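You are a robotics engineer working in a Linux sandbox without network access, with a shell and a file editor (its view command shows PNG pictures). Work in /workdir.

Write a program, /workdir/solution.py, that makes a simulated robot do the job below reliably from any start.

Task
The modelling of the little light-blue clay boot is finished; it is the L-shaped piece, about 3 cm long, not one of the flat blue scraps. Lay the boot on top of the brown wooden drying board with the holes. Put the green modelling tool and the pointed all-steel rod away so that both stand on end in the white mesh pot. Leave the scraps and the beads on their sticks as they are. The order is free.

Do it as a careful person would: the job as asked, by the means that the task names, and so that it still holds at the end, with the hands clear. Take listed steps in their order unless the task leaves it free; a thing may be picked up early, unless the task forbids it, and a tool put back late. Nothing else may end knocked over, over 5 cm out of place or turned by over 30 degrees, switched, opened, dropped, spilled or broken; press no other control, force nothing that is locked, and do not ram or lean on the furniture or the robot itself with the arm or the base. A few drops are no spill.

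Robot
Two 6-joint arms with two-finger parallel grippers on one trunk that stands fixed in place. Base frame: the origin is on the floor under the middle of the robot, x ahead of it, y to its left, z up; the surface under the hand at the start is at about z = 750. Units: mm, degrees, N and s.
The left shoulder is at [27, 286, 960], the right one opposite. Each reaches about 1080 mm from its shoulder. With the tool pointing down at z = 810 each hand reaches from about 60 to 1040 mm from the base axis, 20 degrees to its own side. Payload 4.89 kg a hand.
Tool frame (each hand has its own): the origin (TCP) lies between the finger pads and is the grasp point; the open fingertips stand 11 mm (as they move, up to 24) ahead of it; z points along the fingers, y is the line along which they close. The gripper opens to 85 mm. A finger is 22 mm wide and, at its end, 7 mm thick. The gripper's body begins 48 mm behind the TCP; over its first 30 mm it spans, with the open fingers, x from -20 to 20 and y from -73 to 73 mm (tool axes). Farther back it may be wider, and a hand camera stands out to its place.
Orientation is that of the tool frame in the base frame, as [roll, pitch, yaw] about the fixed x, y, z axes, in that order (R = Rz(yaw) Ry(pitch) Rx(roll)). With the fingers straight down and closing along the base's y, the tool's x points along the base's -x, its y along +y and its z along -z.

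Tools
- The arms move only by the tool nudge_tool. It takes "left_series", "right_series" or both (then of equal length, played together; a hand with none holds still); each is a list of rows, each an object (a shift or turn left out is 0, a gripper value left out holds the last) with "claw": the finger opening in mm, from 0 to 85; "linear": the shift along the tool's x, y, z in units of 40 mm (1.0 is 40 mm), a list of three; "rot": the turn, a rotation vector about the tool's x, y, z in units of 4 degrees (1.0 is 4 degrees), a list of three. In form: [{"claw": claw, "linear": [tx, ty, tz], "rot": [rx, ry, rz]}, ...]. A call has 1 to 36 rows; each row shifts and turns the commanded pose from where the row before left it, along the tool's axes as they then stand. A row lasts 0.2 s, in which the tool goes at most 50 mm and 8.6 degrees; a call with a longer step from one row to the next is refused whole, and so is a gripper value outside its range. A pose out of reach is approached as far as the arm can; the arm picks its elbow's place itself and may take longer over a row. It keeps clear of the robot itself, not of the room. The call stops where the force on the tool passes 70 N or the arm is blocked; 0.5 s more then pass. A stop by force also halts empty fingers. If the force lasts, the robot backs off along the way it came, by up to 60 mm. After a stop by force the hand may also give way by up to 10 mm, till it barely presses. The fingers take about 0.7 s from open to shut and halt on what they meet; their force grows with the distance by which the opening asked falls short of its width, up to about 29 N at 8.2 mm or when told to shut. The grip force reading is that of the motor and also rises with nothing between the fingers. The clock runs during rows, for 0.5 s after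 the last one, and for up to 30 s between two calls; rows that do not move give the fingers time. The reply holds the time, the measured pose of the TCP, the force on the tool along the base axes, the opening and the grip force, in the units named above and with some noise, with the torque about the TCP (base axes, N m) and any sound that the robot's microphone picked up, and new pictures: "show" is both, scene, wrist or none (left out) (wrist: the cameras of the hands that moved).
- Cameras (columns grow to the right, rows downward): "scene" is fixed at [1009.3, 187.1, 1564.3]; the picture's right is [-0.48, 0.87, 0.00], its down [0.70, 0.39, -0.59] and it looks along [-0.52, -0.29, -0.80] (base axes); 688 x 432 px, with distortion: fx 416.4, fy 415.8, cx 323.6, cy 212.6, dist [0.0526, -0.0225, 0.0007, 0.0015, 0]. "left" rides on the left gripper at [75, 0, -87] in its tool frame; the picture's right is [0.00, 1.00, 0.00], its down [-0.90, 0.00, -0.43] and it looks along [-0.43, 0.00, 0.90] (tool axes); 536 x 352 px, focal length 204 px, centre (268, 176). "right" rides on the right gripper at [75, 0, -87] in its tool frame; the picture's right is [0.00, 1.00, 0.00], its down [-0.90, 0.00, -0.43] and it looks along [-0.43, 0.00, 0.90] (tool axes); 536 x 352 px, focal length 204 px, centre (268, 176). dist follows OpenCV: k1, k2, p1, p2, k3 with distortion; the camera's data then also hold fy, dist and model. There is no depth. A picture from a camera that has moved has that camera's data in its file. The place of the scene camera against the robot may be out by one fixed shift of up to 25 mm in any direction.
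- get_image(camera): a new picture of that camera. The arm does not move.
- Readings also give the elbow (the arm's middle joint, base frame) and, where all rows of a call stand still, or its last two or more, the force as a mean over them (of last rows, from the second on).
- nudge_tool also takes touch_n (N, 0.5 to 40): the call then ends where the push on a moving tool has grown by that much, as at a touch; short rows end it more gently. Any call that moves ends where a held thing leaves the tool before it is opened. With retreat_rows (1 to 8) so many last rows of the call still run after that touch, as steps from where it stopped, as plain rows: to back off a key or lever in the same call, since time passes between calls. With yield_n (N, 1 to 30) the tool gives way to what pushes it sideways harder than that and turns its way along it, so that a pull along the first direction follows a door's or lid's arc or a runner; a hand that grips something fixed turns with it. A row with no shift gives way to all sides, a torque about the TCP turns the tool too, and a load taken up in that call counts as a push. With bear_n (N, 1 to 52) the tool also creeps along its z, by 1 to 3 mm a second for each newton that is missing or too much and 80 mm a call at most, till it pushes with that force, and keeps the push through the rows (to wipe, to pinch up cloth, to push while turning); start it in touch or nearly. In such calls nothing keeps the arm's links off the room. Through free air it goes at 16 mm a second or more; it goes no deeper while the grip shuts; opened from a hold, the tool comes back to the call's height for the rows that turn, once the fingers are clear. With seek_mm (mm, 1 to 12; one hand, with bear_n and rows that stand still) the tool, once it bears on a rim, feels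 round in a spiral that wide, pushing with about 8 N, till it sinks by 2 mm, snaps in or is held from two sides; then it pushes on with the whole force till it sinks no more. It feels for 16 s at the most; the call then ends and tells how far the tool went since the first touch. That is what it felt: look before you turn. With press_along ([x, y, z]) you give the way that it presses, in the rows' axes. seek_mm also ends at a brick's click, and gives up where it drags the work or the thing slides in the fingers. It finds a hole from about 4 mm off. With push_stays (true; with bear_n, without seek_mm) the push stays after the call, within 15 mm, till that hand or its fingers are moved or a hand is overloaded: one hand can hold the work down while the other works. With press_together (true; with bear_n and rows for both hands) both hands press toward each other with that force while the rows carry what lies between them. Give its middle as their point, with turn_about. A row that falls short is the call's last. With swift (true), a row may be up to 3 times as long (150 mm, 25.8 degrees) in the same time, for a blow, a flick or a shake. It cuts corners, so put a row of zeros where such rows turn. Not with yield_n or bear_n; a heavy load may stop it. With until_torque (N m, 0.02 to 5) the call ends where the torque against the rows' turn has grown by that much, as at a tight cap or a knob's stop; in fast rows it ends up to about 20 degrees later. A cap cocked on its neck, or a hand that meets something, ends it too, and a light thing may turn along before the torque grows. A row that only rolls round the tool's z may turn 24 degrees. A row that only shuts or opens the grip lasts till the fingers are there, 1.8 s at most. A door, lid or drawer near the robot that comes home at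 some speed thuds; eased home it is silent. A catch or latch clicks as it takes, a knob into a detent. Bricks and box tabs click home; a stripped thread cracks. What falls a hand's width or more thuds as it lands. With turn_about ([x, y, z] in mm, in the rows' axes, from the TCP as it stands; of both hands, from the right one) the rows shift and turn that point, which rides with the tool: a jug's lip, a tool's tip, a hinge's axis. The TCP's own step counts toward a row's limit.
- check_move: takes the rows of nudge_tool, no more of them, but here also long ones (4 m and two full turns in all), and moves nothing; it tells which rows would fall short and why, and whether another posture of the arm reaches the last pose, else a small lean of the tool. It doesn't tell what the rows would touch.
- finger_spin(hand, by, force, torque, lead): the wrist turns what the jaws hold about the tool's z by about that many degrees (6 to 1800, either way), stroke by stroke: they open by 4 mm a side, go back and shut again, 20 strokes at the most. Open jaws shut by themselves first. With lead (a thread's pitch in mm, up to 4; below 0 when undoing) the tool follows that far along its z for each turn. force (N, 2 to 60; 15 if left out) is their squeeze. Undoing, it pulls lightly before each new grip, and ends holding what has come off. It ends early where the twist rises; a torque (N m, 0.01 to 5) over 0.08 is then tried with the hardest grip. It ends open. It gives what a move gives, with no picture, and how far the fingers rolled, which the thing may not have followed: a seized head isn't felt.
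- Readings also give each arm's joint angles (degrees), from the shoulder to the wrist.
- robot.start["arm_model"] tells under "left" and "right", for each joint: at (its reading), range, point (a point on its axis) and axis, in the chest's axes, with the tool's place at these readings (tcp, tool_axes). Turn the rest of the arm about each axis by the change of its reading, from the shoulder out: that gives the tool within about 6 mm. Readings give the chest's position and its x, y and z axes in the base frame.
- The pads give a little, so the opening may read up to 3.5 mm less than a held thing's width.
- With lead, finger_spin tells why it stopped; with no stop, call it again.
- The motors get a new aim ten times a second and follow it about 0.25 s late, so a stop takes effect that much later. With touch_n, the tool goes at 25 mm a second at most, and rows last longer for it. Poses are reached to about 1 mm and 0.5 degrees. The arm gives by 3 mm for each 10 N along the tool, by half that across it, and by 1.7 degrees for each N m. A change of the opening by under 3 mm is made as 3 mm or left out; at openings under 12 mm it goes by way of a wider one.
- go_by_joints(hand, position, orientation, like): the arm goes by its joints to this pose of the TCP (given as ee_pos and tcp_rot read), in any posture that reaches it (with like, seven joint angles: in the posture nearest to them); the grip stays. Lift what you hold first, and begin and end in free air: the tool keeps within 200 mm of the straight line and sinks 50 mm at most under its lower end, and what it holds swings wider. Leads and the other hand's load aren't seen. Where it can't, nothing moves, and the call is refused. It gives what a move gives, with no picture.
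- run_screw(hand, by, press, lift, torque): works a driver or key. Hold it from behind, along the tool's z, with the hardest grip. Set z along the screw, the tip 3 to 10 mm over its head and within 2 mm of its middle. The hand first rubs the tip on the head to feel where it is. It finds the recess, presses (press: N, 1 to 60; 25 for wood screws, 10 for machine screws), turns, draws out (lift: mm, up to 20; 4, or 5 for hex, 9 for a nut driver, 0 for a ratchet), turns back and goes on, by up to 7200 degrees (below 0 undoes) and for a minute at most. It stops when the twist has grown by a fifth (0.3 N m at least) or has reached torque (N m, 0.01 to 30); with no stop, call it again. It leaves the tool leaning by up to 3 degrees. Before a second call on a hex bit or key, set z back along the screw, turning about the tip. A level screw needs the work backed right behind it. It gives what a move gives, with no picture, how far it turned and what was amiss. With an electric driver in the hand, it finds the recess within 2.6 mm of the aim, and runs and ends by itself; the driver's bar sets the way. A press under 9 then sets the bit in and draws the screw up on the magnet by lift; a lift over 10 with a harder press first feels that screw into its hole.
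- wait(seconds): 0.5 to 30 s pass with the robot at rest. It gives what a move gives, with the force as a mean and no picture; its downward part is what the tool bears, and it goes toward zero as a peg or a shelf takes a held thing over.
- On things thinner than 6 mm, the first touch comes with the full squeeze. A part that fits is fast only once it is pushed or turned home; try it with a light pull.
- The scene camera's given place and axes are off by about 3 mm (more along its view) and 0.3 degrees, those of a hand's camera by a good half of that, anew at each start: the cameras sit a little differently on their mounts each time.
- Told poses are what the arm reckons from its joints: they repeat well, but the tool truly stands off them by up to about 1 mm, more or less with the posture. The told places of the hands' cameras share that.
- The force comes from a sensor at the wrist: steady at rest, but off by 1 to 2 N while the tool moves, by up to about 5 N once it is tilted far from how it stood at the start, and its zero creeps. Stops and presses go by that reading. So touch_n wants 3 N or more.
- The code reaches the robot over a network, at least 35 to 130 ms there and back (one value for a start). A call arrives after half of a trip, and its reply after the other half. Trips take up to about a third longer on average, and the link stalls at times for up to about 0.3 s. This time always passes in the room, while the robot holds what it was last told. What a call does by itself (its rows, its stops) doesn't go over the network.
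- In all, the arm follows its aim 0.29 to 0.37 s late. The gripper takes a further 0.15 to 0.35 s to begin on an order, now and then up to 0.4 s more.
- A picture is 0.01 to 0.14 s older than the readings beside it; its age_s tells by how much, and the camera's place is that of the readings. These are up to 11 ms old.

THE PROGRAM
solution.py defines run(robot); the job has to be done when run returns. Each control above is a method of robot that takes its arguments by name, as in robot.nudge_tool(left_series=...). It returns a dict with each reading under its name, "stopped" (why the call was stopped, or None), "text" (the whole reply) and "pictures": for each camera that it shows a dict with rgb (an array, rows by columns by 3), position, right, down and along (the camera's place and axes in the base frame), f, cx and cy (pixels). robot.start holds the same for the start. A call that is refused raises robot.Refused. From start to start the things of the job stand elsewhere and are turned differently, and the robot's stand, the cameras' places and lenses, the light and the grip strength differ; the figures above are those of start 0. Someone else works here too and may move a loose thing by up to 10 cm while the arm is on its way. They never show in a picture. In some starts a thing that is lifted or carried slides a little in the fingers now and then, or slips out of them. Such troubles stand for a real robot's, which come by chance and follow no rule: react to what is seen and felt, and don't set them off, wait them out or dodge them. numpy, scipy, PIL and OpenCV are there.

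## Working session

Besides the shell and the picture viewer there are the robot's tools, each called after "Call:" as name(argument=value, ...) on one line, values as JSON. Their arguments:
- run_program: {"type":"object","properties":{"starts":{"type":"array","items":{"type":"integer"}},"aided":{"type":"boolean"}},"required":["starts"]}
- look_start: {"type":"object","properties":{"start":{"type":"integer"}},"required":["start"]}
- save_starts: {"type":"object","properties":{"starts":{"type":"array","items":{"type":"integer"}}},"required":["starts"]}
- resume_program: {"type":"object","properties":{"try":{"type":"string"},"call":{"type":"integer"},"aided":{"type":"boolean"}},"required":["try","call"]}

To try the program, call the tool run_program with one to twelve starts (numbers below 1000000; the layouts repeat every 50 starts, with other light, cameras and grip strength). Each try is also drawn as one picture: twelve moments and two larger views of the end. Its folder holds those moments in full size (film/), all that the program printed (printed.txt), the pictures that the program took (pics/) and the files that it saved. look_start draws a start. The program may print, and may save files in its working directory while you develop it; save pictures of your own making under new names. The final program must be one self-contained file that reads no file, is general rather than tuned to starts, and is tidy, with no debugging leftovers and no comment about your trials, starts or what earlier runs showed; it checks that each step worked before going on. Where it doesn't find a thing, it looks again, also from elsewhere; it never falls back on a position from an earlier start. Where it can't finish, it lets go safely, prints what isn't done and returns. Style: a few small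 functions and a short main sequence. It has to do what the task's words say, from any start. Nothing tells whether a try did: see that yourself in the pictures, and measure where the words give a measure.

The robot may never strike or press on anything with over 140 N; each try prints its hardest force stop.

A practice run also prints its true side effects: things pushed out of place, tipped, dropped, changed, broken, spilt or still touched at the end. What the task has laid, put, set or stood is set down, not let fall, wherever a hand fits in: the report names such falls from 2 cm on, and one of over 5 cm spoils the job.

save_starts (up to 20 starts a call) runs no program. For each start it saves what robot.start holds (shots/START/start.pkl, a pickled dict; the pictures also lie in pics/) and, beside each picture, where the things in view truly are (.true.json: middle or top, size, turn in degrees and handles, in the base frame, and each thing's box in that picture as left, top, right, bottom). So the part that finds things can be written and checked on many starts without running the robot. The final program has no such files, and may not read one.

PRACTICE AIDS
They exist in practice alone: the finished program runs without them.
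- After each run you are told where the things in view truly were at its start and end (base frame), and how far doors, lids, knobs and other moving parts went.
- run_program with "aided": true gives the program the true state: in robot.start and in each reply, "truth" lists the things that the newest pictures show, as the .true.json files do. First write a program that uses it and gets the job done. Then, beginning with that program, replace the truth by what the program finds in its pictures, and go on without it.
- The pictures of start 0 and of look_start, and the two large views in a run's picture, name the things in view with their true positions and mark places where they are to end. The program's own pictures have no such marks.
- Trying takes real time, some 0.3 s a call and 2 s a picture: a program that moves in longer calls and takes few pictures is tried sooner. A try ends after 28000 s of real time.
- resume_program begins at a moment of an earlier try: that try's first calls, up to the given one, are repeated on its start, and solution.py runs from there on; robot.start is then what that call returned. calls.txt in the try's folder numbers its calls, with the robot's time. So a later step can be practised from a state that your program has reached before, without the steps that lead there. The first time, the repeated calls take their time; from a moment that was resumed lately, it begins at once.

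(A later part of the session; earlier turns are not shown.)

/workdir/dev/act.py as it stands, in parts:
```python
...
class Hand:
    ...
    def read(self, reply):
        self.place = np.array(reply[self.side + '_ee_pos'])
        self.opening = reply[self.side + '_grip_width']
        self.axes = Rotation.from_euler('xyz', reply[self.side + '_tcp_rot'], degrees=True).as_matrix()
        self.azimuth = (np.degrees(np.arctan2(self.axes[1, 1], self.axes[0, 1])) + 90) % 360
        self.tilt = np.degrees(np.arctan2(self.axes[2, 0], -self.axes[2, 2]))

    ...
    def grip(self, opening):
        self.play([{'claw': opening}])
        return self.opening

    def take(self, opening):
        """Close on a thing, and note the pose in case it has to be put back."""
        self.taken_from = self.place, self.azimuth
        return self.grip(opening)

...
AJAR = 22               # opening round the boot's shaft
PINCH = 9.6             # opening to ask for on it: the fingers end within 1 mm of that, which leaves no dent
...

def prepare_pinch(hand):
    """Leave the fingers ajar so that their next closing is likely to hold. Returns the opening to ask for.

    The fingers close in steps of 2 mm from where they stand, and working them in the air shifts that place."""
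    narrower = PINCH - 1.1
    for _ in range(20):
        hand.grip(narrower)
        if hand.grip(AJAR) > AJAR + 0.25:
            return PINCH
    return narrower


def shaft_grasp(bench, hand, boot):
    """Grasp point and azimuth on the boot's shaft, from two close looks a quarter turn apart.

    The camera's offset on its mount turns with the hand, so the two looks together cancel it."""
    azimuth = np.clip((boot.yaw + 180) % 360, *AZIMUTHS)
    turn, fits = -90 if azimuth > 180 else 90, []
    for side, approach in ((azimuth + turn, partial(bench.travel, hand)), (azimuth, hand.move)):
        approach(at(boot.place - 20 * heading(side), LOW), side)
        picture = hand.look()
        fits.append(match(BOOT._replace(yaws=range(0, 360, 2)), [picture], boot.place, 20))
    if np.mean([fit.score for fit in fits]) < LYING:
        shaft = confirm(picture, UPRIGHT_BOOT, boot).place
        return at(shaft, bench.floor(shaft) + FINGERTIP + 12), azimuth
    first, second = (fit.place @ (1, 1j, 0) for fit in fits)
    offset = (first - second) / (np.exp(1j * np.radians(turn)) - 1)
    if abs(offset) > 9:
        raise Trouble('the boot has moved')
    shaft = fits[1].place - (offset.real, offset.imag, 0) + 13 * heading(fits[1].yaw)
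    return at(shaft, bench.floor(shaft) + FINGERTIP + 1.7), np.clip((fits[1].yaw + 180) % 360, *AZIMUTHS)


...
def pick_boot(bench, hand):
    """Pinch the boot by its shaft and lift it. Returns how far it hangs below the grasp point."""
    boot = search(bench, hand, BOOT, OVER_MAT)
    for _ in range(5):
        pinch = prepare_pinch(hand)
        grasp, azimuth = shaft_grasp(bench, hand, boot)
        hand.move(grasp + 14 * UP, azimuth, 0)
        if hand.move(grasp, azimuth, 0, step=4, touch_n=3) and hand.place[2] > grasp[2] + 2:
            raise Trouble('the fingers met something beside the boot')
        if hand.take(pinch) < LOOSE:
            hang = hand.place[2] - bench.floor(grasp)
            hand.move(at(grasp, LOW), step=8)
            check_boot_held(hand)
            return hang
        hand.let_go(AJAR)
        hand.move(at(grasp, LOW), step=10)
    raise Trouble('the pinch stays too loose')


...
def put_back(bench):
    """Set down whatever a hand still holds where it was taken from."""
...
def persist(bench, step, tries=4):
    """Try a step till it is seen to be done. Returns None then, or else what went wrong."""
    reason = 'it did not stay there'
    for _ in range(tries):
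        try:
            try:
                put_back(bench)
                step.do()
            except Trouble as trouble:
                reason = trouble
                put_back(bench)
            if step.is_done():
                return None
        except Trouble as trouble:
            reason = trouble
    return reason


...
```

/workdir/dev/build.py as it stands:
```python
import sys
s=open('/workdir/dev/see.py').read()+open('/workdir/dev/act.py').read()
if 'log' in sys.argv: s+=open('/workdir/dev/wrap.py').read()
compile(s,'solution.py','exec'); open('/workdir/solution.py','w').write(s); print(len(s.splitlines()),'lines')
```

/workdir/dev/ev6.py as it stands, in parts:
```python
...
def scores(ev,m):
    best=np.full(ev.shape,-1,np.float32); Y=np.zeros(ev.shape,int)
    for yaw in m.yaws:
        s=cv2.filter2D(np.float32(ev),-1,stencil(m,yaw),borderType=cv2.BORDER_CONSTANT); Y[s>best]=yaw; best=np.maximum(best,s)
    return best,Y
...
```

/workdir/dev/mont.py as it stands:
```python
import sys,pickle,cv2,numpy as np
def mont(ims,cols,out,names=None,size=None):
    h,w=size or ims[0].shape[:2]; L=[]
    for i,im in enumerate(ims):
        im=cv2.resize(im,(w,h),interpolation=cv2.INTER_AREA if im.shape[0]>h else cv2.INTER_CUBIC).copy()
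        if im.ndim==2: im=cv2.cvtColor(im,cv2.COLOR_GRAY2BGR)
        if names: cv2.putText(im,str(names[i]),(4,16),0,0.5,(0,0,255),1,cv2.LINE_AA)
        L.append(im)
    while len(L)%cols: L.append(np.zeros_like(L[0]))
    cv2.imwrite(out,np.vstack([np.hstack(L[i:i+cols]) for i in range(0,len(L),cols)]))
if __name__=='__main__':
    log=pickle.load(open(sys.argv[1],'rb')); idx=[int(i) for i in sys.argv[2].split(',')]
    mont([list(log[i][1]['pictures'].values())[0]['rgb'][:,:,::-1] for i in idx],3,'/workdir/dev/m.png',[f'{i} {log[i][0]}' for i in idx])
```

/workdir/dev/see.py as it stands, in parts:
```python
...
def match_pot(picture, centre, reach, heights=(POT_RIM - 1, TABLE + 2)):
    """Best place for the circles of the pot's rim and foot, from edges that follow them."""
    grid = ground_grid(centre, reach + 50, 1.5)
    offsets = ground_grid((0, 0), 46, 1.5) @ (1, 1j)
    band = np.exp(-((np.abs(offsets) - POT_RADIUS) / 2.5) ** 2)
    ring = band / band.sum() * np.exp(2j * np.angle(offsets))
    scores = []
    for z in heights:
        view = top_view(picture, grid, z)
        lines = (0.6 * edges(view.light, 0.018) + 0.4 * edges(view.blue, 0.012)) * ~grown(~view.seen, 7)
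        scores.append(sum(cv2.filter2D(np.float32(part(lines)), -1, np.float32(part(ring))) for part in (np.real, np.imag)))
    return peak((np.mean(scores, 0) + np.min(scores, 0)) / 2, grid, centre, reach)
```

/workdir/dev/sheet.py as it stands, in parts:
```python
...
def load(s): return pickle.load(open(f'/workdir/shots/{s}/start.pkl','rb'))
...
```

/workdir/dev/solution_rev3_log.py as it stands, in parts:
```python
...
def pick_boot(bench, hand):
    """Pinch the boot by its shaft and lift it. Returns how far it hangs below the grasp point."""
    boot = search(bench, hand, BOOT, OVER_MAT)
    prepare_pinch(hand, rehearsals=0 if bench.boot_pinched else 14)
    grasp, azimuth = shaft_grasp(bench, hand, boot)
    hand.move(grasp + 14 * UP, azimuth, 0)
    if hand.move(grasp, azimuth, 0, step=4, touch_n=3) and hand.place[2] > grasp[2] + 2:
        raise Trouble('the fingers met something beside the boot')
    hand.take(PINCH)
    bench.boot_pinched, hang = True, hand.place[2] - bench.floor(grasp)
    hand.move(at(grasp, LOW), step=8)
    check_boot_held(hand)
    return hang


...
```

View /workdir/dev/m.png

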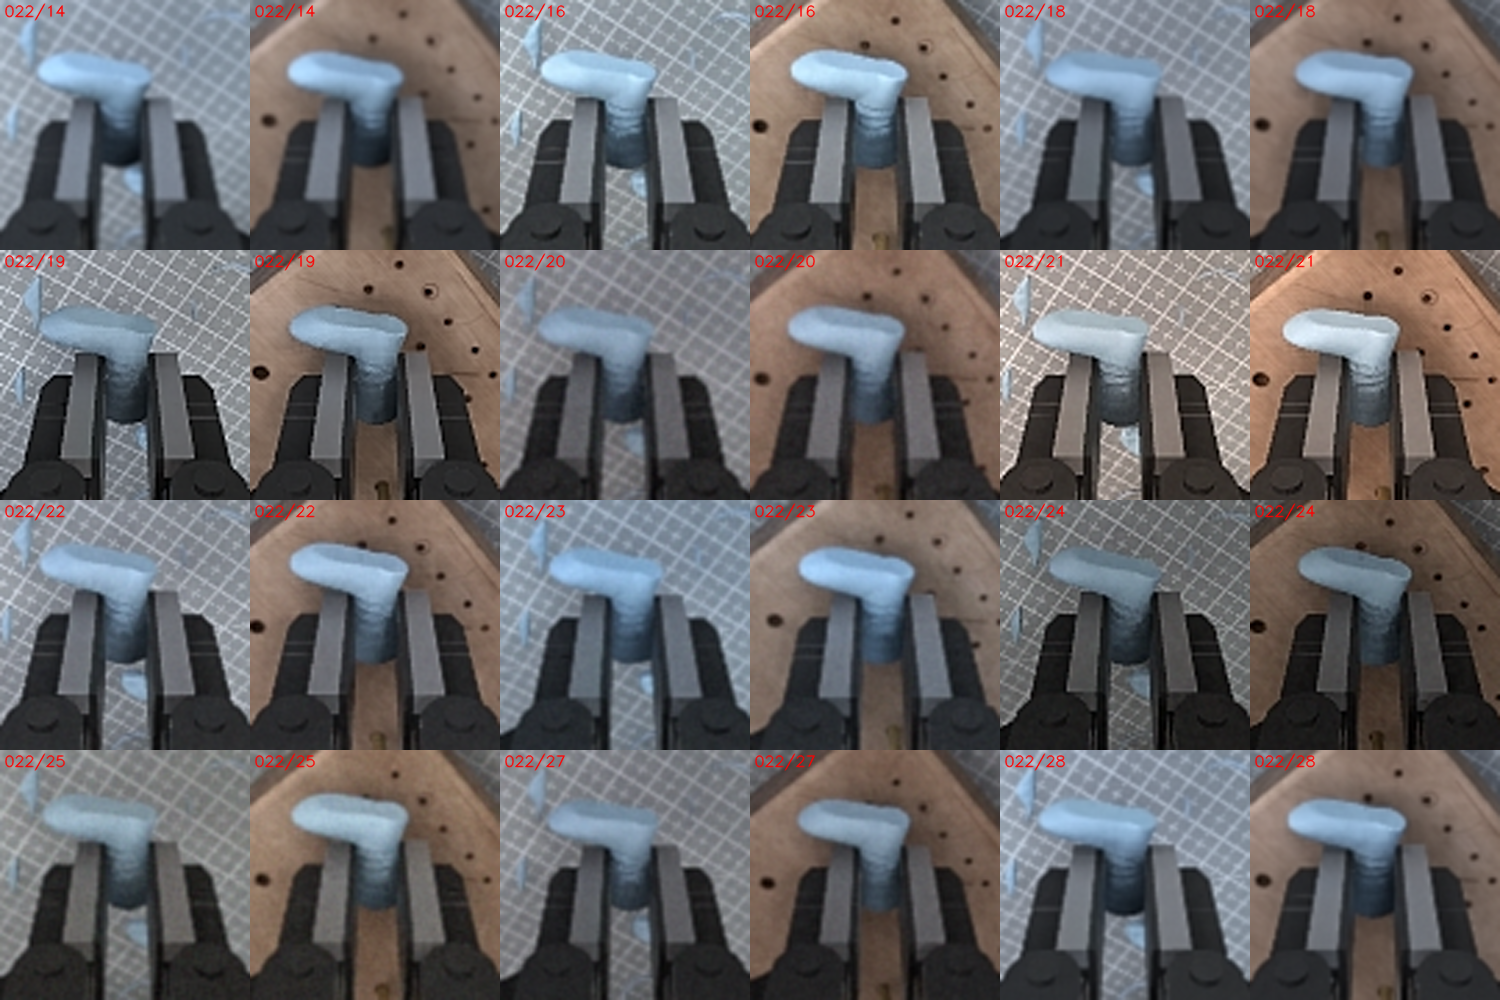

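```bash
cd /workdir; python - <<'E'
a=open('dev/act.py').read()
old=a[a.index('def prepare_pinch'):a.index('def shaft_grasp')]
a=a.replace(old,'''def prepare_pinch(hand):
    """Leave the fingers ajar so that their next closing is likely to hold.

    The fingers close in steps of 2 mm from where they stand, and working them in the air shifts that place."""
    for _ in range(20):
        hand.grip(PINCH - 1.1)
        if hand.grip(AJAR) > AJAR + 0.25:
            return


''')
a=a.replace("        pinch = prepare_pinch(hand)\n","        prepare_pinch(hand)\n").replace("hand.take(pinch)","hand.take(PINCH)")
a=a.replace("to a held","to a held").replace("upright\n\n\n# holds","upright\n\n# holds")
open('dev/act.py','w').write(a)
s=open('dev/see.py').read()
old="        scores.append(sum(cv2.filter2D(np.float32(part(lines)), -1, np.float32(part(ring))) for part in (np.real, np.imag)))\n"
assert old in s
s=s.replace(old,"        scores.append(sum(cv2.filter2D(np.float32(part(lines)), -1, np.float32(part(ring)))\n                          for part in (np.real, np.imag)))\n")
open('dev/see.py','w').write(s)
E
python dev/build.py; awk 'length>120{print FILENAME": "FNR": "length}' solution.py
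python - <<'E'
import ast,builtins
src=open('/workdir/solution.py').read(); t=ast.parse(src)
defs=set(); uses=set()
for n in ast.walk(t):
    if isinstance(n,(ast.FunctionDef,ast.ClassDef)): defs.add(n.name)
    elif isinstance(n,ast.Name): (uses if isinstance(n.ctx,ast.Load) else defs).add(n.id)
    elif isinstance(n,ast.Attribute): uses.add('.'+n.attr)
    elif isinstance(n,ast.arg): defs.add(n.arg)
    elif isinstance(n,ast.alias): defs.add(n.asname or n.name)
    elif isinstance(n,ast.ExceptHandler) and n.name: defs.add(n.name)
print('undefined',[u for u in uses if u[0]!='.' and u not in defs and not hasattr(builtins,u)])
print('unused',[d for d in defs if d not in uses and '.'+d not in uses])
E
grep -n "open(\|truth\|pickle\|print(" solution.py; grep -n -i "left the tool" runs/022_start21/calls.txt | cut -c1-250; head -3 runs/022_start21/calls.txt | cut -c1-200; ls runs/022_start21/pics | head -5; md5sum solution.py
```

```text
660 lines
undefined []
unused ['__init__', '_', 'run']
647:            print(f'Not done: {name} ({reason}).')
1 1.7 s nudge_tool
2 4.0 s nudge_tool
3 4.9 s nudge_tool
000_left.json
000_left.png
000_right.json
000_right.png
000_scene.json
1738366290077872d99e23d3ca5e95c1  solution.py
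```

```bash
cd /workdir; python - <<'E'
a=open('dev/act.py').read()
old="""                reason = trouble
                put_back(bench)
"""
assert a.count(old)==1
a=a.replace(old,"""                reason = trouble
                print(f'Trouble with {step.name}: {trouble}.')
                put_back(bench)
""")
open('dev/act.py','w').write(a)
E
python dev/build.py; md5sum solution.py
```

```text
661 lines
58fcf1d0049494527640eefb77fdfedd  solution.py
```

Call:
run_program(starts=[30,31,32,33,34,35,36,37,38,39])

```text
start 30: the program ran to its end; ended at 159 s after 96 calls; force stops 0; side effects: none; picture: runs/023_start30/film.png
truly, at the start (base frame, mm): creased clay boot middle [653.0, -28.0, 758.0]; wooden drying board middle [768.0, 106.0, 765.0], turned -108.0 degrees; green modelling tool middle [583.0, -78.0, 756.0], turned 37.0 degrees; pot top [327.0, -349.0, 754.0], turned -135.0 degrees; steel detail rod middle [644.0, -120.0, 756.0], turned 36.0 degrees; tablet next key middle [657.0, -318.0, 852.0], slid to -0.0 (shut 0.0, open 1.0); tablet back key middle [645.0, -306.0, 827.0], slid to -0.0 (shut 0.0, open 1.0); white tablet middle [708.0, -244.0, 818.0], turned -136.0 degrees; tablet holder middle [711.0, -247.0, 817.0], turned to 0.1 degrees (shut 0.0, open -45.0); tablet power key middle [627.0, -287.0, 787.0], slid to -0.0 (shut 0.0, open 1.0); tablet case stand middle [724.0, -261.0, 794.0], turned to 0.0 degrees (shut 0.0, open -40.0); large display base middle [600.0, -460.0, 802.0], turned -90.0 degrees; turntable plate middle [600.0, -460.0, 791.0], turned to -0.0 degrees (shut 0.0, open 360.0); bead bowl middle [540.0, -340.0, 767.0], turned -90.0 degrees; lamp head middle [752.0, -140.0, 1115.0], turned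 to 15.0 degrees (shut 0.0, open 30.0); rinse glass middle [765.0, -425.0, 792.0], turned -90.0 degrees
truly, at the end (base frame, mm): creased clay boot middle [718.0, 54.0, 783.0]; wooden drying board middle [768.0, 106.0, 765.0], turned -108.0 degrees; green modelling tool middle [319.0, -352.0, 818.0], turned -45.0 degrees; pot top [326.0, -349.0, 754.0], turned -135.0 degrees; steel detail rod middle [318.0, -342.0, 815.0], turned -4.0 degrees; brush pot middle [326.0, -349.0, 799.0], turned -135.0 degrees; large display base middle [600.0, -460.0, 802.0], turned -90.0 degrees; turntable plate middle [600.0, -460.0, 791.0], turned to -0.0 degrees (shut 0.0, open 360.0); clear rolling paddle middle [565.0, 495.0, 767.0], turned -94.0 degrees; pink paint pan middle [550.0, -585.0, 756.0], turned -90.0 degrees; bead bowl middle [540.0, -340.0, 767.0], turned -90.0 degrees; modelling turntable middle [600.0, -460.0, 766.0], turned -90.0 degrees; clear clay roller middle [595.0, 413.0, 762.0], turned -89.0 degrees; striped work cloth middle [365.0, 682.0, 752.0], its own corners [[250.0, 778.0, 751.0], [264.0, 575.0, 751.0], [473.0, 592.0, 751.0], [456.0, 794.0, 753.0]], 94% lying open; blue paint pan middle [550.0, -650.0, 756.0], turned -90.0 degrees; blue clay ball middle [565.0, 285.0, 769.0]
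truly, parts that move: tablet next key slides from 0 (shut) to 1 (open) mm: -0 at the start, -0 to -0 on the way, -0 at the end; tablet back key slides from 0 (shut) to 1 (open) mm: -0 at the start, -0 to -0 on the way, -0 at the end; tablet holder turns from 0 (shut) to -45 (open) degrees: 0.1 at the start, 0.1 to 0.1 on the way, 0.1 at the end; tablet power key slides from 0 (shut) to 1 (open) mm: -0 at the start, -0 to -0 on the way, -0 at the end; tablet case stand turns from 0 (shut) to -40 (open) degrees: 0 at the start, 0 to 0 on the way, 0 at the end; turntable plate turns from 0 (shut) to 360 (open) degrees: -0 at the start, -0 to -0 on the way, -0 at the end; lamp head turns from 0 (shut) to 30 (open) degrees: 15 at the start, 15 to 15 on the way, 15 at the end

start 31: the program ran to its end; ended at 212 s after 126 calls; force stops 0; side effects: none; picture: runs/023_start31/film.png
truly, at the start (base frame, mm): creased clay boot middle [653.0, -28.0, 758.0]; wooden drying board middle [768.0, 106.0, 765.0], turned -108.0 degrees; green modelling tool middle [583.0, -78.0, 756.0], turned 37.0 degrees; pot top [295.0, 85.0, 754.0], turned 73.0 degrees; steel detail rod middle [644.0, -120.0, 756.0], turned 36.0 degrees; tablet next key middle [657.0, -318.0, 852.0], slid to -0.0 (shut 0.0, open 1.0); lamp head middle [752.0, -140.0, 1115.0], turned to 15.0 degrees (shut 0.0, open 30.0); tablet back key middle [645.0, -306.0, 827.0], slid to -0.0 (shut 0.0, open 1.0); white tablet middle [708.0, -244.0, 818.0], turned -136.0 degrees; tablet holder middle [711.0, -247.0, 817.0], turned to 0.1 degrees (shut 0.0, open -45.0); tablet power key middle [627.0, -287.0, 787.0], slid to -0.0 (shut 0.0, open 1.0); tablet case stand middle [724.0,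 -261.0, 794.0], turned to 0.0 degrees (shut 0.0, open -40.0); pink tablet case middle [678.0, -212.0, 756.0], turned -136.0 degrees; bead bowl middle [540.0, -340.0, 767.0], turned -90.0 degrees; blue clay ball middle [565.0, 285.0, 769.0]; big clay offcut middle [652.0, -77.0, 755.0]
truly, at the end (base frame, mm): creased clay boot middle [724.0, 52.0, 783.0]; wooden drying board middle [768.0, 106.0, 765.0], turned -108.0 degrees; green modelling tool middle [288.0, 72.0, 817.0], turned 18.0 degrees; pot top [294.0, 85.0, 754.0], turned 73.0 degrees; steel detail rod middle [285.0, 85.0, 815.0], turned 31.0 degrees; large display base middle [600.0, -460.0, 802.0], turned -90.0 degrees; offcut tub lid middle [560.0, 605.0, 792.0], turned -82.0 degrees; turntable plate middle [600.0, -460.0, 791.0], turned to -0.0 degrees (shut 0.0, open 360.0); pink paint pan middle [550.0, -585.0, 756.0], turned -90.0 degrees; bead bowl middle [540.0, -340.0, 767.0], turned -90.0 degrees; offcut tub middle [560.0, 605.0, 772.0], turned -82.0 degrees; clear clay roller middle [595.0, 413.0, 762.0], turned -89.0 degrees; modelling turntable middle [600.0, -460.0, 766.0], turned -90.0 degrees; striped work cloth middle [365.0, 682.0, 752.0], its own corners [[250.0, 778.0, 751.0], [264.0, 575.0, 751.0], [473.0, 592.0, 751.0], [456.0, 794.0, 753.0]], 94% lying open; tablet next key middle [657.0, -318.0, 852.0], slid to -0.0 (shut 0.0, open 1.0); blue paint pan middle [550.0, -650.0, 756.0], turned -90.0 degrees
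truly, parts that move: tablet next key slides from 0 (shut) to 1 (open) mm: -0 at the start, -0 to -0 on the way, -0 at the end; lamp head turns from 0 (shut) to 30 (open) degrees: 15 at the start, 15 to 15 on the way, 15 at the end; tablet back key slides from 0 (shut) to 1 (open) mm: -0 at the start, -0 to -0 on the way, -0 at the end; tablet holder turns from 0 (shut) to -45 (open) degrees: 0.1 at the start, 0.1 to 0.1 on the way, 0.1 at the end; tablet power key slides from 0 (shut) to 1 (open) mm: -0 at the start, -0 to -0 on the way, -0 at the end; tablet case stand turns from 0 (shut) to -40 (open) degrees: 0 at the start, 0 to 0 on the way, 0 at the end; turntable plate turns from 0 (shut) to 360 (open) degrees: -0 at the start, -0 to -0 on the way, -0 at the end
Trouble with standing the steel rod in the pot: it slipped out of the fingers.

start 32: the program ran to its end; ended at 169 s after 93 calls; force stops 0; side effects: none; picture: runs/023_start32/film.png
truly, at the start (base frame, mm): creased clay boot middle [653.0, -28.0, 758.0]; wooden drying board middle [768.0, 106.0, 765.0], turned -108.0 degrees; green modelling tool middle [583.0, -78.0, 756.0], turned 37.0 degrees; steel detail rod middle [644.0, -120.0, 756.0], turned 36.0 degrees; large display base middle [600.0, -460.0, 802.0], turned -90.0 degrees; turntable plate middle [600.0, -460.0, 791.0], turned to -0.0 degrees (shut 0.0, open 360.0); lid middle [850.0, -520.0, 960.0], turned -90.0 degrees; tablet next key middle [657.0, -318.0, 852.0], slid to -0.0 (shut 0.0, open 1.0); modelling turntable middle [600.0, -460.0, 766.0], turned -90.0 degrees; small display base middle [680.0, -595.0, 756.0], turned -50.0 degrees; pink paint pan middle [550.0, -585.0, 756.0], turned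 -90.0 degrees; tablet back key middle [645.0, -306.0, 827.0], slid to -0.0 (shut 0.0, open 1.0); brush pot middle [448.0, -495.0, 799.0], turned -47.0 degrees; rinse glass middle [765.0, -425.0, 792.0], turned -90.0 degrees; water bottle middle [850.0, -520.0, 856.0], turned -90.0 degrees; varnish jar lid middle [632.0, -724.0, 800.0], turned -90.0 degrees
truly, at the end (base frame, mm): creased clay boot middle [723.0, 56.0, 783.0]; wooden drying board middle [768.0, 106.0, 765.0], turned -108.0 degrees; green modelling tool middle [440.0, -494.0, 819.0], turned -67.0 degrees; pot top [447.0, -494.0, 754.0], turned -47.0 degrees; steel detail rod middle [444.0, -485.0, 815.0], turned -26.0 degrees; brush pot middle [447.0, -494.0, 799.0], turned -47.0 degrees; large display base middle [600.0, -460.0, 802.0], turned -90.0 degrees; turntable plate middle [600.0, -460.0, 791.0], turned to -0.0 degrees (shut 0.0, open 360.0); offcut tub lid middle [560.0, 605.0, 792.0], turned -82.0 degrees; clear rolling paddle middle [565.0, 495.0, 767.0], turned -94.0 degrees; pink paint pan middle [550.0, -585.0, 756.0], turned -90.0 degrees; bead bowl middle [540.0, -340.0, 767.0], turned -90.0 degrees; offcut tub middle [560.0, 605.0, 772.0], turned -82.0 degrees; modelling turntable middle [600.0, -460.0, 766.0], turned -90.0 degrees; clear clay roller middle [595.0, 413.0, 762.0], turned -89.0 degrees; striped work cloth middle [365.0, 682.0, 752.0], its own corners [[250.0, 778.0, 751.0], [264.0, 575.0, 751.0], [473.0, 592.0, 751.0], [456.0, 794.0, 753.0]], 94% lying open
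truly, parts that move: turntable plate turns from 0 (shut) to 360 (open) degrees: -0 at the start, -0 to -0 on the way, -0 at the end; tablet next key slides from 0 (shut) to 1 (open) mm: -0 at the start, -0 to -0 on the way, -0 at the end; tablet back key slides from 0 (shut) to 1 (open) mm: -0 at the start, -0 to -0 on the way, -0 at the end; tablet power key slides from 0 (shut) to 1 (open) mm: -0 at the start, -0 to -0 on the way, -0 at the end; lamp head turns from 0 (shut) to 30 (open) degrees: 15 at the start, 15 to 15 on the way, 15 at the end; tablet holder turns from 0 (shut) to -45 (open) degrees: 0.1 at the start, 0.1 to 0.1 on the way, 0.1 at the end; tablet case stand turns from 0 (shut) to -40 (open) degrees: 0 at the start, 0 to 0 on the way, 0 at the end

start 33: the program ran to its end; ended at 188 s after 109 calls; force stops 0; side effects: none; picture: runs/023_start33/film.png
truly, at the start (base frame, mm): creased clay boot middle [653.0, -28.0, 758.0]; wooden drying board middle [768.0, 106.0, 765.0], turned -108.0 degrees; green modelling tool middle [583.0, -78.0, 756.0], turned 37.0 degrees; pot top [448.0, 47.0, 754.0], turned -94.0 degrees; steel detail rod middle [644.0, -120.0, 756.0], turned 36.0 degrees; tablet next key middle [657.0, -318.0, 852.0], slid to -0.0 (shut 0.0, open 1.0); blue clay ball middle [565.0, 285.0, 769.0]; tablet back key middle [645.0, -306.0, 827.0], slid to -0.0 (shut 0.0, open 1.0); black clay ball middle [638.0, 275.0, 765.0]; pink clay ball middle [630.0, 345.0, 768.0]; white work tile middle [595.0, 310.0, 753.0], turned -88.0 degrees; blue clay tub lid middle [745.0, 285.0, 792.0], turned -98.0 degrees; tablet power key middle [627.0, -287.0, 787.0], slid to -0.0 (shut 0.0, open 1.0); white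 tablet middle [708.0, -244.0, 818.0], turned -136.0 degrees; tablet holder middle [711.0, -247.0, 817.0], turned to 0.1 degrees (shut 0.0, open -45.0); blue clay tub middle [745.0, 285.0, 772.0], turned -98.0 degrees
truly, at the end (base frame, mm): creased clay boot middle [722.0, 53.0, 783.0]; wooden drying board middle [768.0, 106.0, 765.0], turned -108.0 degrees; green modelling tool middle [439.0, 49.0, 817.0], turned 5.0 degrees; pot top [445.0, 46.0, 754.0], turned -93.0 degrees; steel detail rod middle [436.0, 42.0, 815.0], turned 64.0 degrees; large display base middle [600.0, -460.0, 802.0], turned -90.0 degrees; turntable plate middle [600.0, -460.0, 791.0], turned to -0.0 degrees (shut 0.0, open 360.0); offcut tub lid middle [560.0, 605.0, 792.0], turned -82.0 degrees; clear rolling paddle middle [565.0, 495.0, 767.0], turned -94.0 degrees; pink paint pan middle [550.0, -585.0, 756.0], turned -90.0 degrees; bead bowl middle [540.0, -340.0, 767.0], turned -90.0 degrees; clear clay roller middle [595.0, 413.0, 762.0], turned -89.0 degrees; striped work cloth middle [365.0, 682.0, 752.0], its own corners [[250.0, 778.0, 751.0], [264.0, 575.0, 751.0], [473.0, 592.0, 751.0], [456.0, 794.0, 753.0]], 94% lying open; blue paint pan middle [550.0, -650.0, 756.0], turned -90.0 degrees; pink clay ball middle [630.0, 345.0, 768.0]; kitchen scale tare button middle [672.0, 511.0, 769.0], slid to -0.0 (shut 0.0, open 2.0)
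truly, parts that move: tablet next key slides from 0 (shut) to 1 (open) mm: -0 at the start, -0 to -0 on the way, -0 at the end; tablet back key slides from 0 (shut) to 1 (open) mm: -0 at the start, -0 to -0 on the way, -0 at the end; tablet power key slides from 0 (shut) to 1 (open) mm: -0 at the start, -0 to -0 on the way, -0 at the end; tablet holder turns from 0 (shut) to -45 (open) degrees: 0.1 at the start, 0.1 to 0.1 on the way, 0.1 at the end; lamp head turns from 0 (shut) to 30 (open) degrees: 15 at the start, 15 to 15 on the way, 15 at the end; tablet case stand turns from 0 (shut) to -40 (open) degrees: 0 at the start, 0 to 0 on the way, 0 at the end; turntable plate turns from 0 (shut) to 360 (open) degrees: -0 at the start, -0 to -0 on the way, -0 at the end; kitchen scale tare button slides from 0 (shut) to 2 (open) mm: -0 at the start, -0 to -0 on the way, -0 at the end
Trouble with standing the steel rod in the pot: it slipped out of the fingers.

start 34: the program ran to its end; ended at 151 s after 92 calls; force stops 0; side effects: none; picture: runs/023_start34/film.png
truly, at the start (base frame, mm): creased clay boot middle [653.0, -28.0, 758.0]; wooden drying board middle [768.0, 106.0, 765.0], turned -108.0 degrees; green modelling tool middle [583.0, -78.0, 756.0], turned 37.0 degrees; steel detail rod middle [644.0, -120.0, 756.0], turned 36.0 degrees; lamp head middle [752.0, -140.0, 1115.0], turned to 15.0 degrees (shut 0.0, open 30.0); tablet next key middle [657.0, -318.0, 852.0], slid to -0.0 (shut 0.0, open 1.0); tablet back key middle [645.0, -306.0, 827.0], slid to -0.0 (shut 0.0, open 1.0); white tablet middle [708.0, -244.0, 818.0], turned -136.0 degrees; tablet holder middle [711.0, -247.0, 817.0], turned to 0.1 degrees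 (shut 0.0, open -45.0); tablet power key middle [627.0, -287.0, 787.0], slid to -0.0 (shut 0.0, open 1.0); blue clay tub lid middle [745.0, 285.0, 792.0], turned -98.0 degrees; black clay ball middle [638.0, 275.0, 765.0]; tablet case stand middle [724.0, -261.0, 794.0], turned to 0.0 degrees (shut 0.0, open -40.0); blue clay ball middle [565.0, 285.0, 769.0]; pink clay ball middle [630.0, 345.0, 768.0]; bead bowl middle [540.0, -340.0, 767.0], turned -90.0 degrees
truly, at the end (base frame, mm): creased clay boot middle [723.0, 51.0, 783.0]; wooden drying board middle [768.0, 106.0, 765.0], turned -108.0 degrees; green modelling tool middle [327.0, 125.0, 819.0], turned -10.0 degrees; steel detail rod middle [321.0, 132.0, 815.0], turned 38.0 degrees; large display base middle [600.0, -460.0, 802.0], turned -90.0 degrees; offcut tub lid middle [560.0, 605.0, 792.0], turned -82.0 degrees; turntable plate middle [600.0, -460.0, 791.0], turned to -0.0 degrees (shut 0.0, open 360.0); pink paint pan middle [550.0, -585.0, 756.0], turned -90.0 degrees; bead bowl middle [540.0, -340.0, 767.0], turned -90.0 degrees; offcut tub middle [560.0, 605.0, 772.0], turned -82.0 degrees; clear clay roller middle [595.0, 413.0, 762.0], turned -89.0 degrees; striped work cloth middle [365.0, 682.0, 752.0], its own corners [[250.0, 778.0, 751.0], [264.0, 575.0, 751.0], [473.0, 592.0, 751.0], [456.0, 794.0, 753.0]], 94% lying open; tablet next key middle [657.0, -318.0, 852.0], slid to -0.0 (shut 0.0, open 1.0); blue paint pan middle [550.0, -650.0, 756.0], turned -90.0 degrees; tablet back key middle [645.0, -306.0, 827.0], slid to -0.0 (shut 0.0, open 1.0); blue clay ball middle [565.0, 285.0, 769.0]
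truly, parts that move: lamp head turns from 0 (shut) to 30 (open) degrees: 15 at the start, 15 to 15 on the way, 15 at the end; tablet next key slides from 0 (shut) to 1 (open) mm: -0 at the start, -0 to -0 on the way, -0 at the end; tablet back key slides from 0 (shut) to 1 (open) mm: -0 at the start, -0 to -0 on the way, -0 at the end; tablet holder turns from 0 (shut) to -45 (open) degrees: 0.1 at the start, 0.1 to 0.1 on the way, 0.1 at the end; tablet power key slides from 0 (shut) to 1 (open) mm: -0 at the start, -0 to -0 on the way, -0 at the end; tablet case stand turns from 0 (shut) to -40 (open) degrees: 0 at the start, 0 to 0 on the way, 0 at the end; turntable plate turns from 0 (shut) to 360 (open) degrees: -0 at the start, -0 to -0 on the way, -0 at the end

start 35: the program ran to its end; ended at 213 s after 129 calls; force stops 0; side effects: none; picture: runs/023_start35/film.png
truly, at the start (base frame, mm): creased clay boot middle [653.0, 22.0, 758.0]; wooden drying board middle [768.0, 156.0, 765.0], turned -108.0 degrees; green modelling tool middle [583.0, -28.0, 756.0], turned 37.0 degrees; steel detail rod middle [644.0, -70.0, 756.0], turned 36.0 degrees; blue clay tub lid middle [745.0, 335.0, 792.0], turned -98.0 degrees; tablet next key middle [657.0, -268.0, 852.0], slid to -0.0 (shut 0.0, open 1.0); beige clay bead middle [786.0, 188.0, 837.0], turned -108.0 degrees; blue clay tub middle [745.0, 335.0, 772.0], turned -98.0 degrees; lamp head middle [752.0, -90.0, 1115.0], turned to 15.0 degrees (shut 0.0, open 30.0); tablet back key middle [645.0, -256.0, 827.0], slid to -0.0 (shut 0.0, open 1.0); white clay tub lid middle [750.0, 440.0, 792.0], turned -90.0 degrees; black clay tub lid middle [845.0, 385.0, 792.0], turned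 -90.0 degrees; black clay ball middle [638.0, 325.0, 765.0]; beige bead stick middle [787.0, 189.0, 796.0], turned -108.0 degrees; pink clay bead middle [770.0, 142.0, 837.0], turned -108.0 degrees; white clay tub middle [750.0, 440.0, 772.0], turned -90.0 degrees
truly, at the end (base frame, mm): creased clay boot middle [723.0, 106.0, 783.0]; wooden drying board middle [768.0, 156.0, 765.0], turned -108.0 degrees; green modelling tool middle [408.0, -53.0, 815.0], turned -36.0 degrees; pot top [425.0, -50.0, 754.0], turned -43.0 degrees; steel detail rod middle [421.0, -42.0, 815.0], turned -21.0 degrees; large display base middle [600.0, -410.0, 802.0], turned -90.0 degrees; pink paint pan middle [550.0, -535.0, 756.0], turned -90.0 degrees; turntable plate middle [600.0, -410.0, 791.0], turned to -0.0 degrees (shut 0.0, open 360.0); clear clay roller middle [595.0, 463.0, 762.0], turned -89.0 degrees; blue paint pan middle [550.0, -600.0, 756.0], turned -90.0 degrees; blue clay ball middle [565.0, 335.0, 769.0]; bead bowl middle [540.0, -290.0, 767.0], turned -90.0 degrees; pink clay ball middle [630.0, 395.0, 768.0]; white work tile middle [595.0, 360.0, 753.0], turned -88.0 degrees; sponge middle [545.0, -700.0, 766.0]; varnish jar lid middle [632.0, -674.0, 800.0], turned -90.0 degrees
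truly, parts that move: tablet next key slides from 0 (shut) to 1 (open) mm: -0 at the start, -0 to -0 on the way, -0 at the end; lamp head turns from 0 (shut) to 30 (open) degrees: 15 at the start, 15 to 15 on the way, 15 at the end; tablet back key slides from 0 (shut) to 1 (open) mm: -0 at the start, -0 to -0 on the way, -0 at the end; tablet holder turns from 0 (shut) to -45 (open) degrees: 0.1 at the start, 0.1 to 0.1 on the way, 0.1 at the end; tablet power key slides from 0 (shut) to 1 (open) mm: -0 at the start, -0 to -0 on the way, -0 at the end; tablet case stand turns from 0 (shut) to -40 (open) degrees: 0 at the start, 0 to 0 on the way, 0 at the end; turntable plate turns from 0 (shut) to 360 (open) degrees: -0 at the start, -0 to -0 on the way, -0 at the end

start 36: the program ran to its end; ended at 162 s after 91 calls; force stops 0; side effects: none; picture: runs/023_start36/film.png
truly, at the start (base frame, mm): creased clay boot middle [653.0, -28.0, 758.0]; wooden drying board middle [768.0, 106.0, 765.0], turned -108.0 degrees; green modelling tool middle [583.0, -78.0, 756.0], turned 37.0 degrees; steel detail rod middle [644.0, -120.0, 756.0], turned 36.0 degrees; tablet next key middle [657.0, -318.0, 852.0], slid to -0.0 (shut 0.0, open 1.0); tablet back key middle [645.0, -306.0, 827.0], slid to -0.0 (shut 0.0, open 1.0); tablet holder middle [711.0, -247.0, 817.0], turned to 0.1 degrees (shut 0.0, open -45.0); white tablet middle [708.0, -244.0, 818.0], turned -136.0 degrees; tablet case stand middle [724.0, -261.0, 794.0], turned to 0.0 degrees (shut 0.0, open -40.0); rinse glass middle [765.0, -425.0, 792.0], turned -90.0 degrees; tablet power key middle [627.0, -287.0, 787.0], slid to -0.0 (shut 0.0, open 1.0); lid middle [850.0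, -520.0, 960.0], turned -90.0 degrees; bead jar lid middle [880.0, -415.0, 834.0], turned -90.0 degrees; large display base middle [600.0, -460.0, 802.0], turned -90.0 degrees; turntable plate middle [600.0, -460.0, 791.0], turned to -0.0 degrees (shut 0.0, open 360.0); water bottle middle [850.0, -520.0, 856.0], turned -90.0 degrees
truly, at the end (base frame, mm): creased clay boot middle [721.0, 55.0, 783.0]; wooden drying board middle [768.0, 106.0, 765.0], turned -108.0 degrees; green modelling tool middle [261.0, -123.0, 816.0], turned -21.0 degrees; pot top [275.0, -117.0, 754.0], turned 99.0 degrees; steel detail rod middle [268.0, -112.0, 815.0], turned -11.0 degrees; large display base middle [600.0, -460.0, 802.0], turned -90.0 degrees; offcut tub lid middle [560.0, 605.0, 792.0], turned -82.0 degrees; turntable plate middle [600.0, -460.0, 791.0], turned to -0.0 degrees (shut 0.0, open 360.0); pink paint pan middle [550.0, -585.0, 756.0], turned -90.0 degrees; bead bowl middle [540.0, -340.0, 767.0], turned -90.0 degrees; offcut tub middle [560.0, 605.0, 772.0], turned -82.0 degrees; clear clay roller middle [595.0, 413.0, 762.0], turned -89.0 degrees; modelling turntable middle [600.0, -460.0, 766.0], turned -90.0 degrees; striped work cloth middle [364.0, 682.0, 752.0], its own corners [[250.0, 778.0, 751.0], [264.0, 575.0, 751.0], [473.0, 592.0, 751.0], [456.0, 794.0, 753.0]], 94% lying open; blue paint pan middle [550.0, -650.0, 756.0], turned -90.0 degrees; blue clay ball middle [565.0, 285.0, 769.0]
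truly, parts that move: tablet next key slides from 0 (shut) to 1 (open) mm: -0 at the start, -0 to -0 on the way, -0 at the end; tablet back key slides from 0 (shut) to 1 (open) mm: -0 at the start, -0 to -0 on the way, -0 at the end; tablet holder turns from 0 (shut) to -45 (open) degrees: 0.1 at the start, 0.1 to 0.1 on the way, 0.1 at the end; tablet case stand turns from 0 (shut) to -40 (open) degrees: 0 at the start, 0 to 0 on the way, 0 at the end; tablet power key slides from 0 (shut) to 1 (open) mm: -0 at the start, -0 to -0 on the way, -0 at the end; turntable plate turns from 0 (shut) to 360 (open) degrees: -0 at the start, -0 to -0 on the way, -0 at the end; lamp head turns from 0 (shut) to 30 (open) degrees: 15 at the start, 15 to 15 on the way, 15 at the end

start 37: the program ran to its end; ended at 157 s after 93 calls; force stops 0; side effects: none; picture: runs/023_start37/film.png
truly, at the start (base frame, mm): creased clay boot middle [603.0, -28.0, 758.0]; wooden drying board middle [718.0, 106.0, 765.0], turned -108.0 degrees; green modelling tool middle [533.0, -78.0, 756.0], turned 37.0 degrees; pot top [347.0, -374.0, 754.0], turned -57.0 degrees; steel detail rod middle [594.0, -120.0, 756.0], turned 36.0 degrees; tablet next key middle [607.0, -318.0, 852.0], slid to -0.0 (shut 0.0, open 1.0); tablet back key middle [595.0, -306.0, 827.0], slid to -0.0 (shut 0.0, open 1.0); large display base middle [550.0, -460.0, 802.0], turned -90.0 degrees; turntable plate middle [550.0, -460.0, 791.0], turned to -0.0 degrees (shut 0.0, open 360.0); tablet power key middle [577.0, -287.0, 787.0], slid to -0.0 (shut 0.0, open 1.0); bead bowl middle [490.0, -340.0, 767.0], turned -90.0 degrees; white tablet middle [658.0, -244.0, 818.0], turned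 -136.0 degrees; tablet holder middle [661.0, -247.0, 817.0], turned to 0.1 degrees (shut 0.0, open -45.0); pink clay bead middle [720.0, 92.0, 837.0], turned -108.0 degrees; modelling turntable middle [550.0, -460.0, 766.0], turned -90.0 degrees; beige clay bead middle [736.0, 138.0, 837.0], turned -108.0 degrees
truly, at the end (base frame, mm): creased clay boot middle [669.0, 51.0, 783.0]; wooden drying board middle [718.0, 106.0, 765.0], turned -108.0 degrees; green modelling tool middle [328.0, -382.0, 817.0], turned -22.0 degrees; pot top [344.0, -371.0, 754.0], turned -57.0 degrees; steel detail rod middle [337.0, -366.0, 815.0], turned 0.0 degrees; brush pot middle [344.0, -371.0, 799.0], turned -57.0 degrees; large display base middle [550.0, -460.0, 802.0], turned -90.0 degrees; turntable plate middle [550.0, -460.0, 791.0], turned to -0.0 degrees (shut 0.0, open 360.0); clear rolling paddle middle [515.0, 495.0, 767.0], turned -94.0 degrees; pink paint pan middle [500.0, -585.0, 756.0], turned -90.0 degrees; tablet next key middle [607.0, -318.0, 852.0], slid to -0.0 (shut 0.0, open 1.0); modelling turntable middle [550.0, -460.0, 766.0], turned -90.0 degrees; clear clay roller middle [545.0, 413.0, 762.0], turned -89.0 degrees; bead bowl middle [490.0, -340.0, 767.0], turned -90.0 degrees; tablet back key middle [595.0, -306.0, 827.0], slid to -0.0 (shut 0.0, open 1.0); blue paint pan middle [500.0, -650.0, 756.0], turned -90.0 degrees
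truly, parts that move: tablet next key slides from 0 (shut) to 1 (open) mm: -0 at the start, -0 to -0 on the way, -0 at the end; tablet back key slides from 0 (shut) to 1 (open) mm: -0 at the start, -0 to -0 on the way, -0 at the end; turntable plate turns from 0 (shut) to 360 (open) degrees: -0 at the start, -0 to -0 on the way, -0 at the end; tablet power key slides from 0 (shut) to 1 (open) mm: -0 at the start, -0 to -0 on the way, -0 at the end; tablet holder turns from 0 (shut) to -45 (open) degrees: 0.1 at the start, 0.1 to 0.1 on the way, 0.1 at the end; tablet case stand turns from 0 (shut) to -40 (open) degrees: 0 at the start, 0 to 0 on the way, 0 at the end; lamp head turns from 0 (shut) to 30 (open) degrees: 15 at the start, 15 to 15 on the way, 15 at the end

start 38: the program ran to its end; ended at 164 s after 92 calls; force stops 0; side effects: none; picture: runs/023_start38/film.png
truly, at the start (base frame, mm): creased clay boot middle [603.0, -28.0, 758.0]; wooden drying board middle [718.0, 106.0, 765.0], turned -108.0 degrees; green modelling tool middle [533.0, -78.0, 756.0], turned 37.0 degrees; pot top [248.0, -2.0, 754.0], turned 4.0 degrees; steel detail rod middle [594.0, -120.0, 756.0], turned 36.0 degrees; tablet next key middle [607.0, -318.0, 852.0], slid to -0.0 (shut 0.0, open 1.0); tablet back key middle [595.0, -306.0, 827.0], slid to -0.0 (shut 0.0, open 1.0); white tablet middle [658.0, -244.0, 818.0], turned -136.0 degrees; tablet holder middle [661.0, -247.0, 817.0], turned to 0.1 degrees (shut 0.0, open -45.0); lamp head middle [702.0, -140.0, 1115.0], turned to 15.0 degrees (shut 0.0, open 30.0); tablet power key middle [577.0, -287.0, 787.0], slid to -0.0 (shut 0.0, open 1.0); pink tablet case middle [628.0, -212.0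, 756.0], turned -136.0 degrees; bead bowl middle [490.0, -340.0, 767.0], turned -90.0 degrees; large display base middle [550.0, -460.0, 802.0], turned -90.0 degrees; pink clay bead middle [720.0, 92.0, 837.0], turned -108.0 degrees; turntable plate middle [550.0, -460.0, 791.0], turned to -0.0 degrees (shut 0.0, open 360.0)
truly, at the end (base frame, mm): creased clay boot middle [673.0, 52.0, 783.0]; wooden drying board middle [718.0, 106.0, 765.0], turned -108.0 degrees; green modelling tool middle [241.0, -11.0, 820.0], turned -5.0 degrees; pot top [244.0, -1.0, 754.0], turned 4.0 degrees; steel detail rod middle [235.0, -2.0, 815.0], turned 42.0 degrees; large display base middle [550.0, -460.0, 802.0], turned -90.0 degrees; turntable plate middle [550.0, -460.0, 791.0], turned to -0.0 degrees (shut 0.0, open 360.0); offcut tub lid middle [510.0, 605.0, 792.0], turned -82.0 degrees; clear rolling paddle middle [515.0, 495.0, 767.0], turned -94.0 degrees; pink paint pan middle [500.0, -585.0, 756.0], turned -90.0 degrees; offcut tub middle [510.0, 605.0, 772.0], turned -82.0 degrees; bead bowl middle [490.0, -340.0, 767.0], turned -90.0 degrees; blue paint pan middle [500.0, -650.0, 756.0], turned -90.0 degrees; blue clay ball middle [515.0, 285.0, 769.0]; pink clay ball middle [580.0, 345.0, 768.0]; striped work cloth middle [315.0, 682.0, 752.0], its own corners [[200.0, 778.0, 751.0], [214.0, 575.0, 751.0], [423.0, 592.0, 751.0], [406.0, 794.0, 753.0]], 94% lying open
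truly, parts that move: tablet next key slides from 0 (shut) to 1 (open) mm: -0 at the start, -0 to -0 on the way, -0 at the end; tablet back key slides from 0 (shut) to 1 (open) mm: -0 at the start, -0 to -0 on the way, -0 at the end; tablet holder turns from 0 (shut) to -45 (open) degrees: 0.1 at the start, 0.1 to 0.1 on the way, 0.1 at the end; lamp head turns from 0 (shut) to 30 (open) degrees: 15 at the start, 15 to 15 on the way, 15 at the end; tablet power key slides from 0 (shut) to 1 (open) mm: -0 at the start, -0 to -0 on the way, -0 at the end; turntable plate turns from 0 (shut) to 360 (open) degrees: -0 at the start, -0 to -0 on the way, -0 at the end; tablet case stand turns from 0 (shut) to -40 (open) degrees: 0 at the start, 0 to 0 on the way, 0 at the end

start 39: the program ran to its end; ended at 158 s after 91 calls; force stops 0; side effects: none; picture: runs/023_start39/film.png
truly, at the start (base frame, mm): creased clay boot middle [703.0, -28.0, 758.0]; wooden drying board middle [818.0, 106.0, 765.0], turned -108.0 degrees; green modelling tool middle [633.0, -78.0, 756.0], turned 37.0 degrees; pot top [349.0, -268.0, 754.0], turned -107.0 degrees; steel detail rod middle [694.0, -120.0, 756.0], turned 36.0 degrees; tablet next key middle [707.0, -318.0, 852.0], slid to -0.0 (shut 0.0, open 1.0); blue clay tub lid middle [795.0, 285.0, 792.0], turned -98.0 degrees; black clay ball middle [688.0, 275.0, 765.0]; tablet back key middle [695.0, -306.0, 827.0], slid to -0.0 (shut 0.0, open 1.0); beige clay bead middle [836.0, 138.0, 837.0], turned -108.0 degrees; blue clay ball middle [615.0, 285.0, 769.0]; large display base middle [650.0, -460.0, 802.0], turned -90.0 degrees; pink clay ball middle [680.0, 345.0, 768.0]; blue clay tub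 middle [795.0, 285.0, 772.0], turned -98.0 degrees; white work tile middle [645.0, 310.0, 753.0], turned -88.0 degrees; turntable plate middle [650.0, -460.0, 791.0], turned to -0.0 degrees (shut 0.0, open 360.0)
truly, at the end (base frame, mm): creased clay boot middle [774.0, 52.0, 783.0]; wooden drying board middle [818.0, 106.0, 765.0], turned -108.0 degrees; green modelling tool middle [332.0, -277.0, 815.0], turned -22.0 degrees; pot top [348.0, -267.0, 754.0], turned -107.0 degrees; steel detail rod middle [341.0, -261.0, 814.0], turned -11.0 degrees; brush pot middle [348.0, -267.0, 799.0], turned -107.0 degrees; large display base middle [650.0, -460.0, 802.0], turned -90.0 degrees; offcut tub lid middle [610.0, 605.0, 792.0], turned -82.0 degrees; turntable plate middle [650.0, -460.0, 791.0], turned to -0.0 degrees (shut 0.0, open 360.0); striped work cloth middle [415.0, 682.0, 752.0], its own corners [[300.0, 778.0, 751.0], [314.0, 575.0, 751.0], [523.0, 592.0, 751.0], [506.0, 794.0, 753.0]], 94% lying open; clear rolling paddle middle [615.0, 495.0, 767.0], turned -94.0 degrees; bead bowl middle [590.0, -340.0, 767.0], turned -90.0 degrees; pink paint pan middle [600.0, -585.0, 756.0], turned -90.0 degrees; offcut tub middle [610.0, 605.0, 772.0], turned -82.0 degrees; modelling turntable middle [650.0, -460.0, 766.0], turned -90.0 degrees; clear clay roller middle [645.0, 413.0, 762.0], turned -89.0 degrees
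truly, parts that move: tablet next key slides from 0 (shut) to 1 (open) mm: -0 at the start, -0 to -0 on the way, -0 at the end; tablet back key slides from 0 (shut) to 1 (open) mm: -0 at the start, -0 to -0 on the way, -0 at the end; turntable plate turns from 0 (shut) to 360 (open) degrees: -0 at the start, -0 to -0 on the way, -0 at the end; tablet holder turns from 0 (shut) to -45 (open) degrees: 0.1 at the start, 0.1 to 0.1 on the way, 0.1 at the end; tablet case stand turns from 0 (shut) to -40 (open) degrees: 0 at the start, 0 to 0 on the way, 0 at the end; lamp head turns from 0 (shut) to 30 (open) degrees: 15 at the start, 15 to 15 on the way, 15 at the end; tablet power key slides from 0 (shut) to 1 (open) mm: -0 at the start, -0 to -0 on the way, -0 at the end
```

```bash
cd /workdir; ls runs/023_start35/film | tail -4; ls runs/023_start35/pics | grep png | tr '\n' ' '; python -c "
import json;print(json.load(open('runs/023_start30/pics/'+sorted(__import__('os').listdir('runs/023_start30/pics'))[-2])))"
cat > dev/endpics.py <<'E'
import sys,glob,json,cv2,numpy as np
sys.path.insert(0,'/workdir/dev')
from mont import mont
ims=[];names=[];ims2=[];names2=[]
for d in sorted(glob.glob(f'/workdir/runs/{sys.argv[1]}*')):
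    s=d.split('start')[-1]; P=[(f,json.load(open(f[:-3]+'json'))) for f in sorted(glob.glob(d+'/pics/*.png')) if '000_' not in f]
    pos=lambda j:np.array(j['position'])
    first=[pos(j) for f,j in P if 1020<pos(j)[2]<1045][0]
    f,j=[(f,j) for f,j in P if np.abs(pos(j)-first).max()<6][-1]
    p=np.array([first[0]+118,first[1]-28,783])-pos(j); z=p@j['along']; u,v=int(j['cx']+j['f']*(p@j['right'])/z),int(j['cy']+j['f']*(p@j['down'])/z)
    ims.append(cv2.imread(f)[v-40:v+40,u-45:u+45]); names.append(s+' boot')
    ims2.append(cv2.imread(P[-1][0])[20:180,178:358]); names2.append(s+' pot')
mont(ims+ims2,5,'/workdir/dev/m.png',names+names2,(266,300))
fr=[cv2.imread(sorted(glob.glob(d+'/film/*'))[-1]) for d in sorted(glob.glob(f'/workdir/runs/{sys.argv[1]}*'))]
mont(fr,3,'/workdir/dev/m2.png',[d.split('start')[-1] for d in sorted(glob.glob(f'/workdir/runs/{sys.argv[1]}*'))],(345,550))
E
python dev/endpics.py 023
```

```text
08_131s.png
09_158s.png
10_178s.png
11_213s.png
000_left.png 000_right.png 000_scene.png 006_right.png 010_left.png 013_left.png 017_left.png 027_left.png 030_left.png 048_left.png 051_left.png 072_left.png 075_left.png 081_left.png 085_left.png 086_left.png 096_left.png 100_right.png 103_right.png 108_right.png 119_right.png 127_right.png 128_right.png 132_right.png 137_right.png 147_right.png 155_right.png {'position': [335.4, -349.1, 1064.3], 'right': [0.3456, 0.9384, -0.0075], 'down': [0.9068, -0.3318, 0.2598], 'along': [0.2414, -0.0966, -0.9657], 'f': 203.6, 'cx': 268.0, 'cy': 176.0, 'age_s': 0.026}
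```

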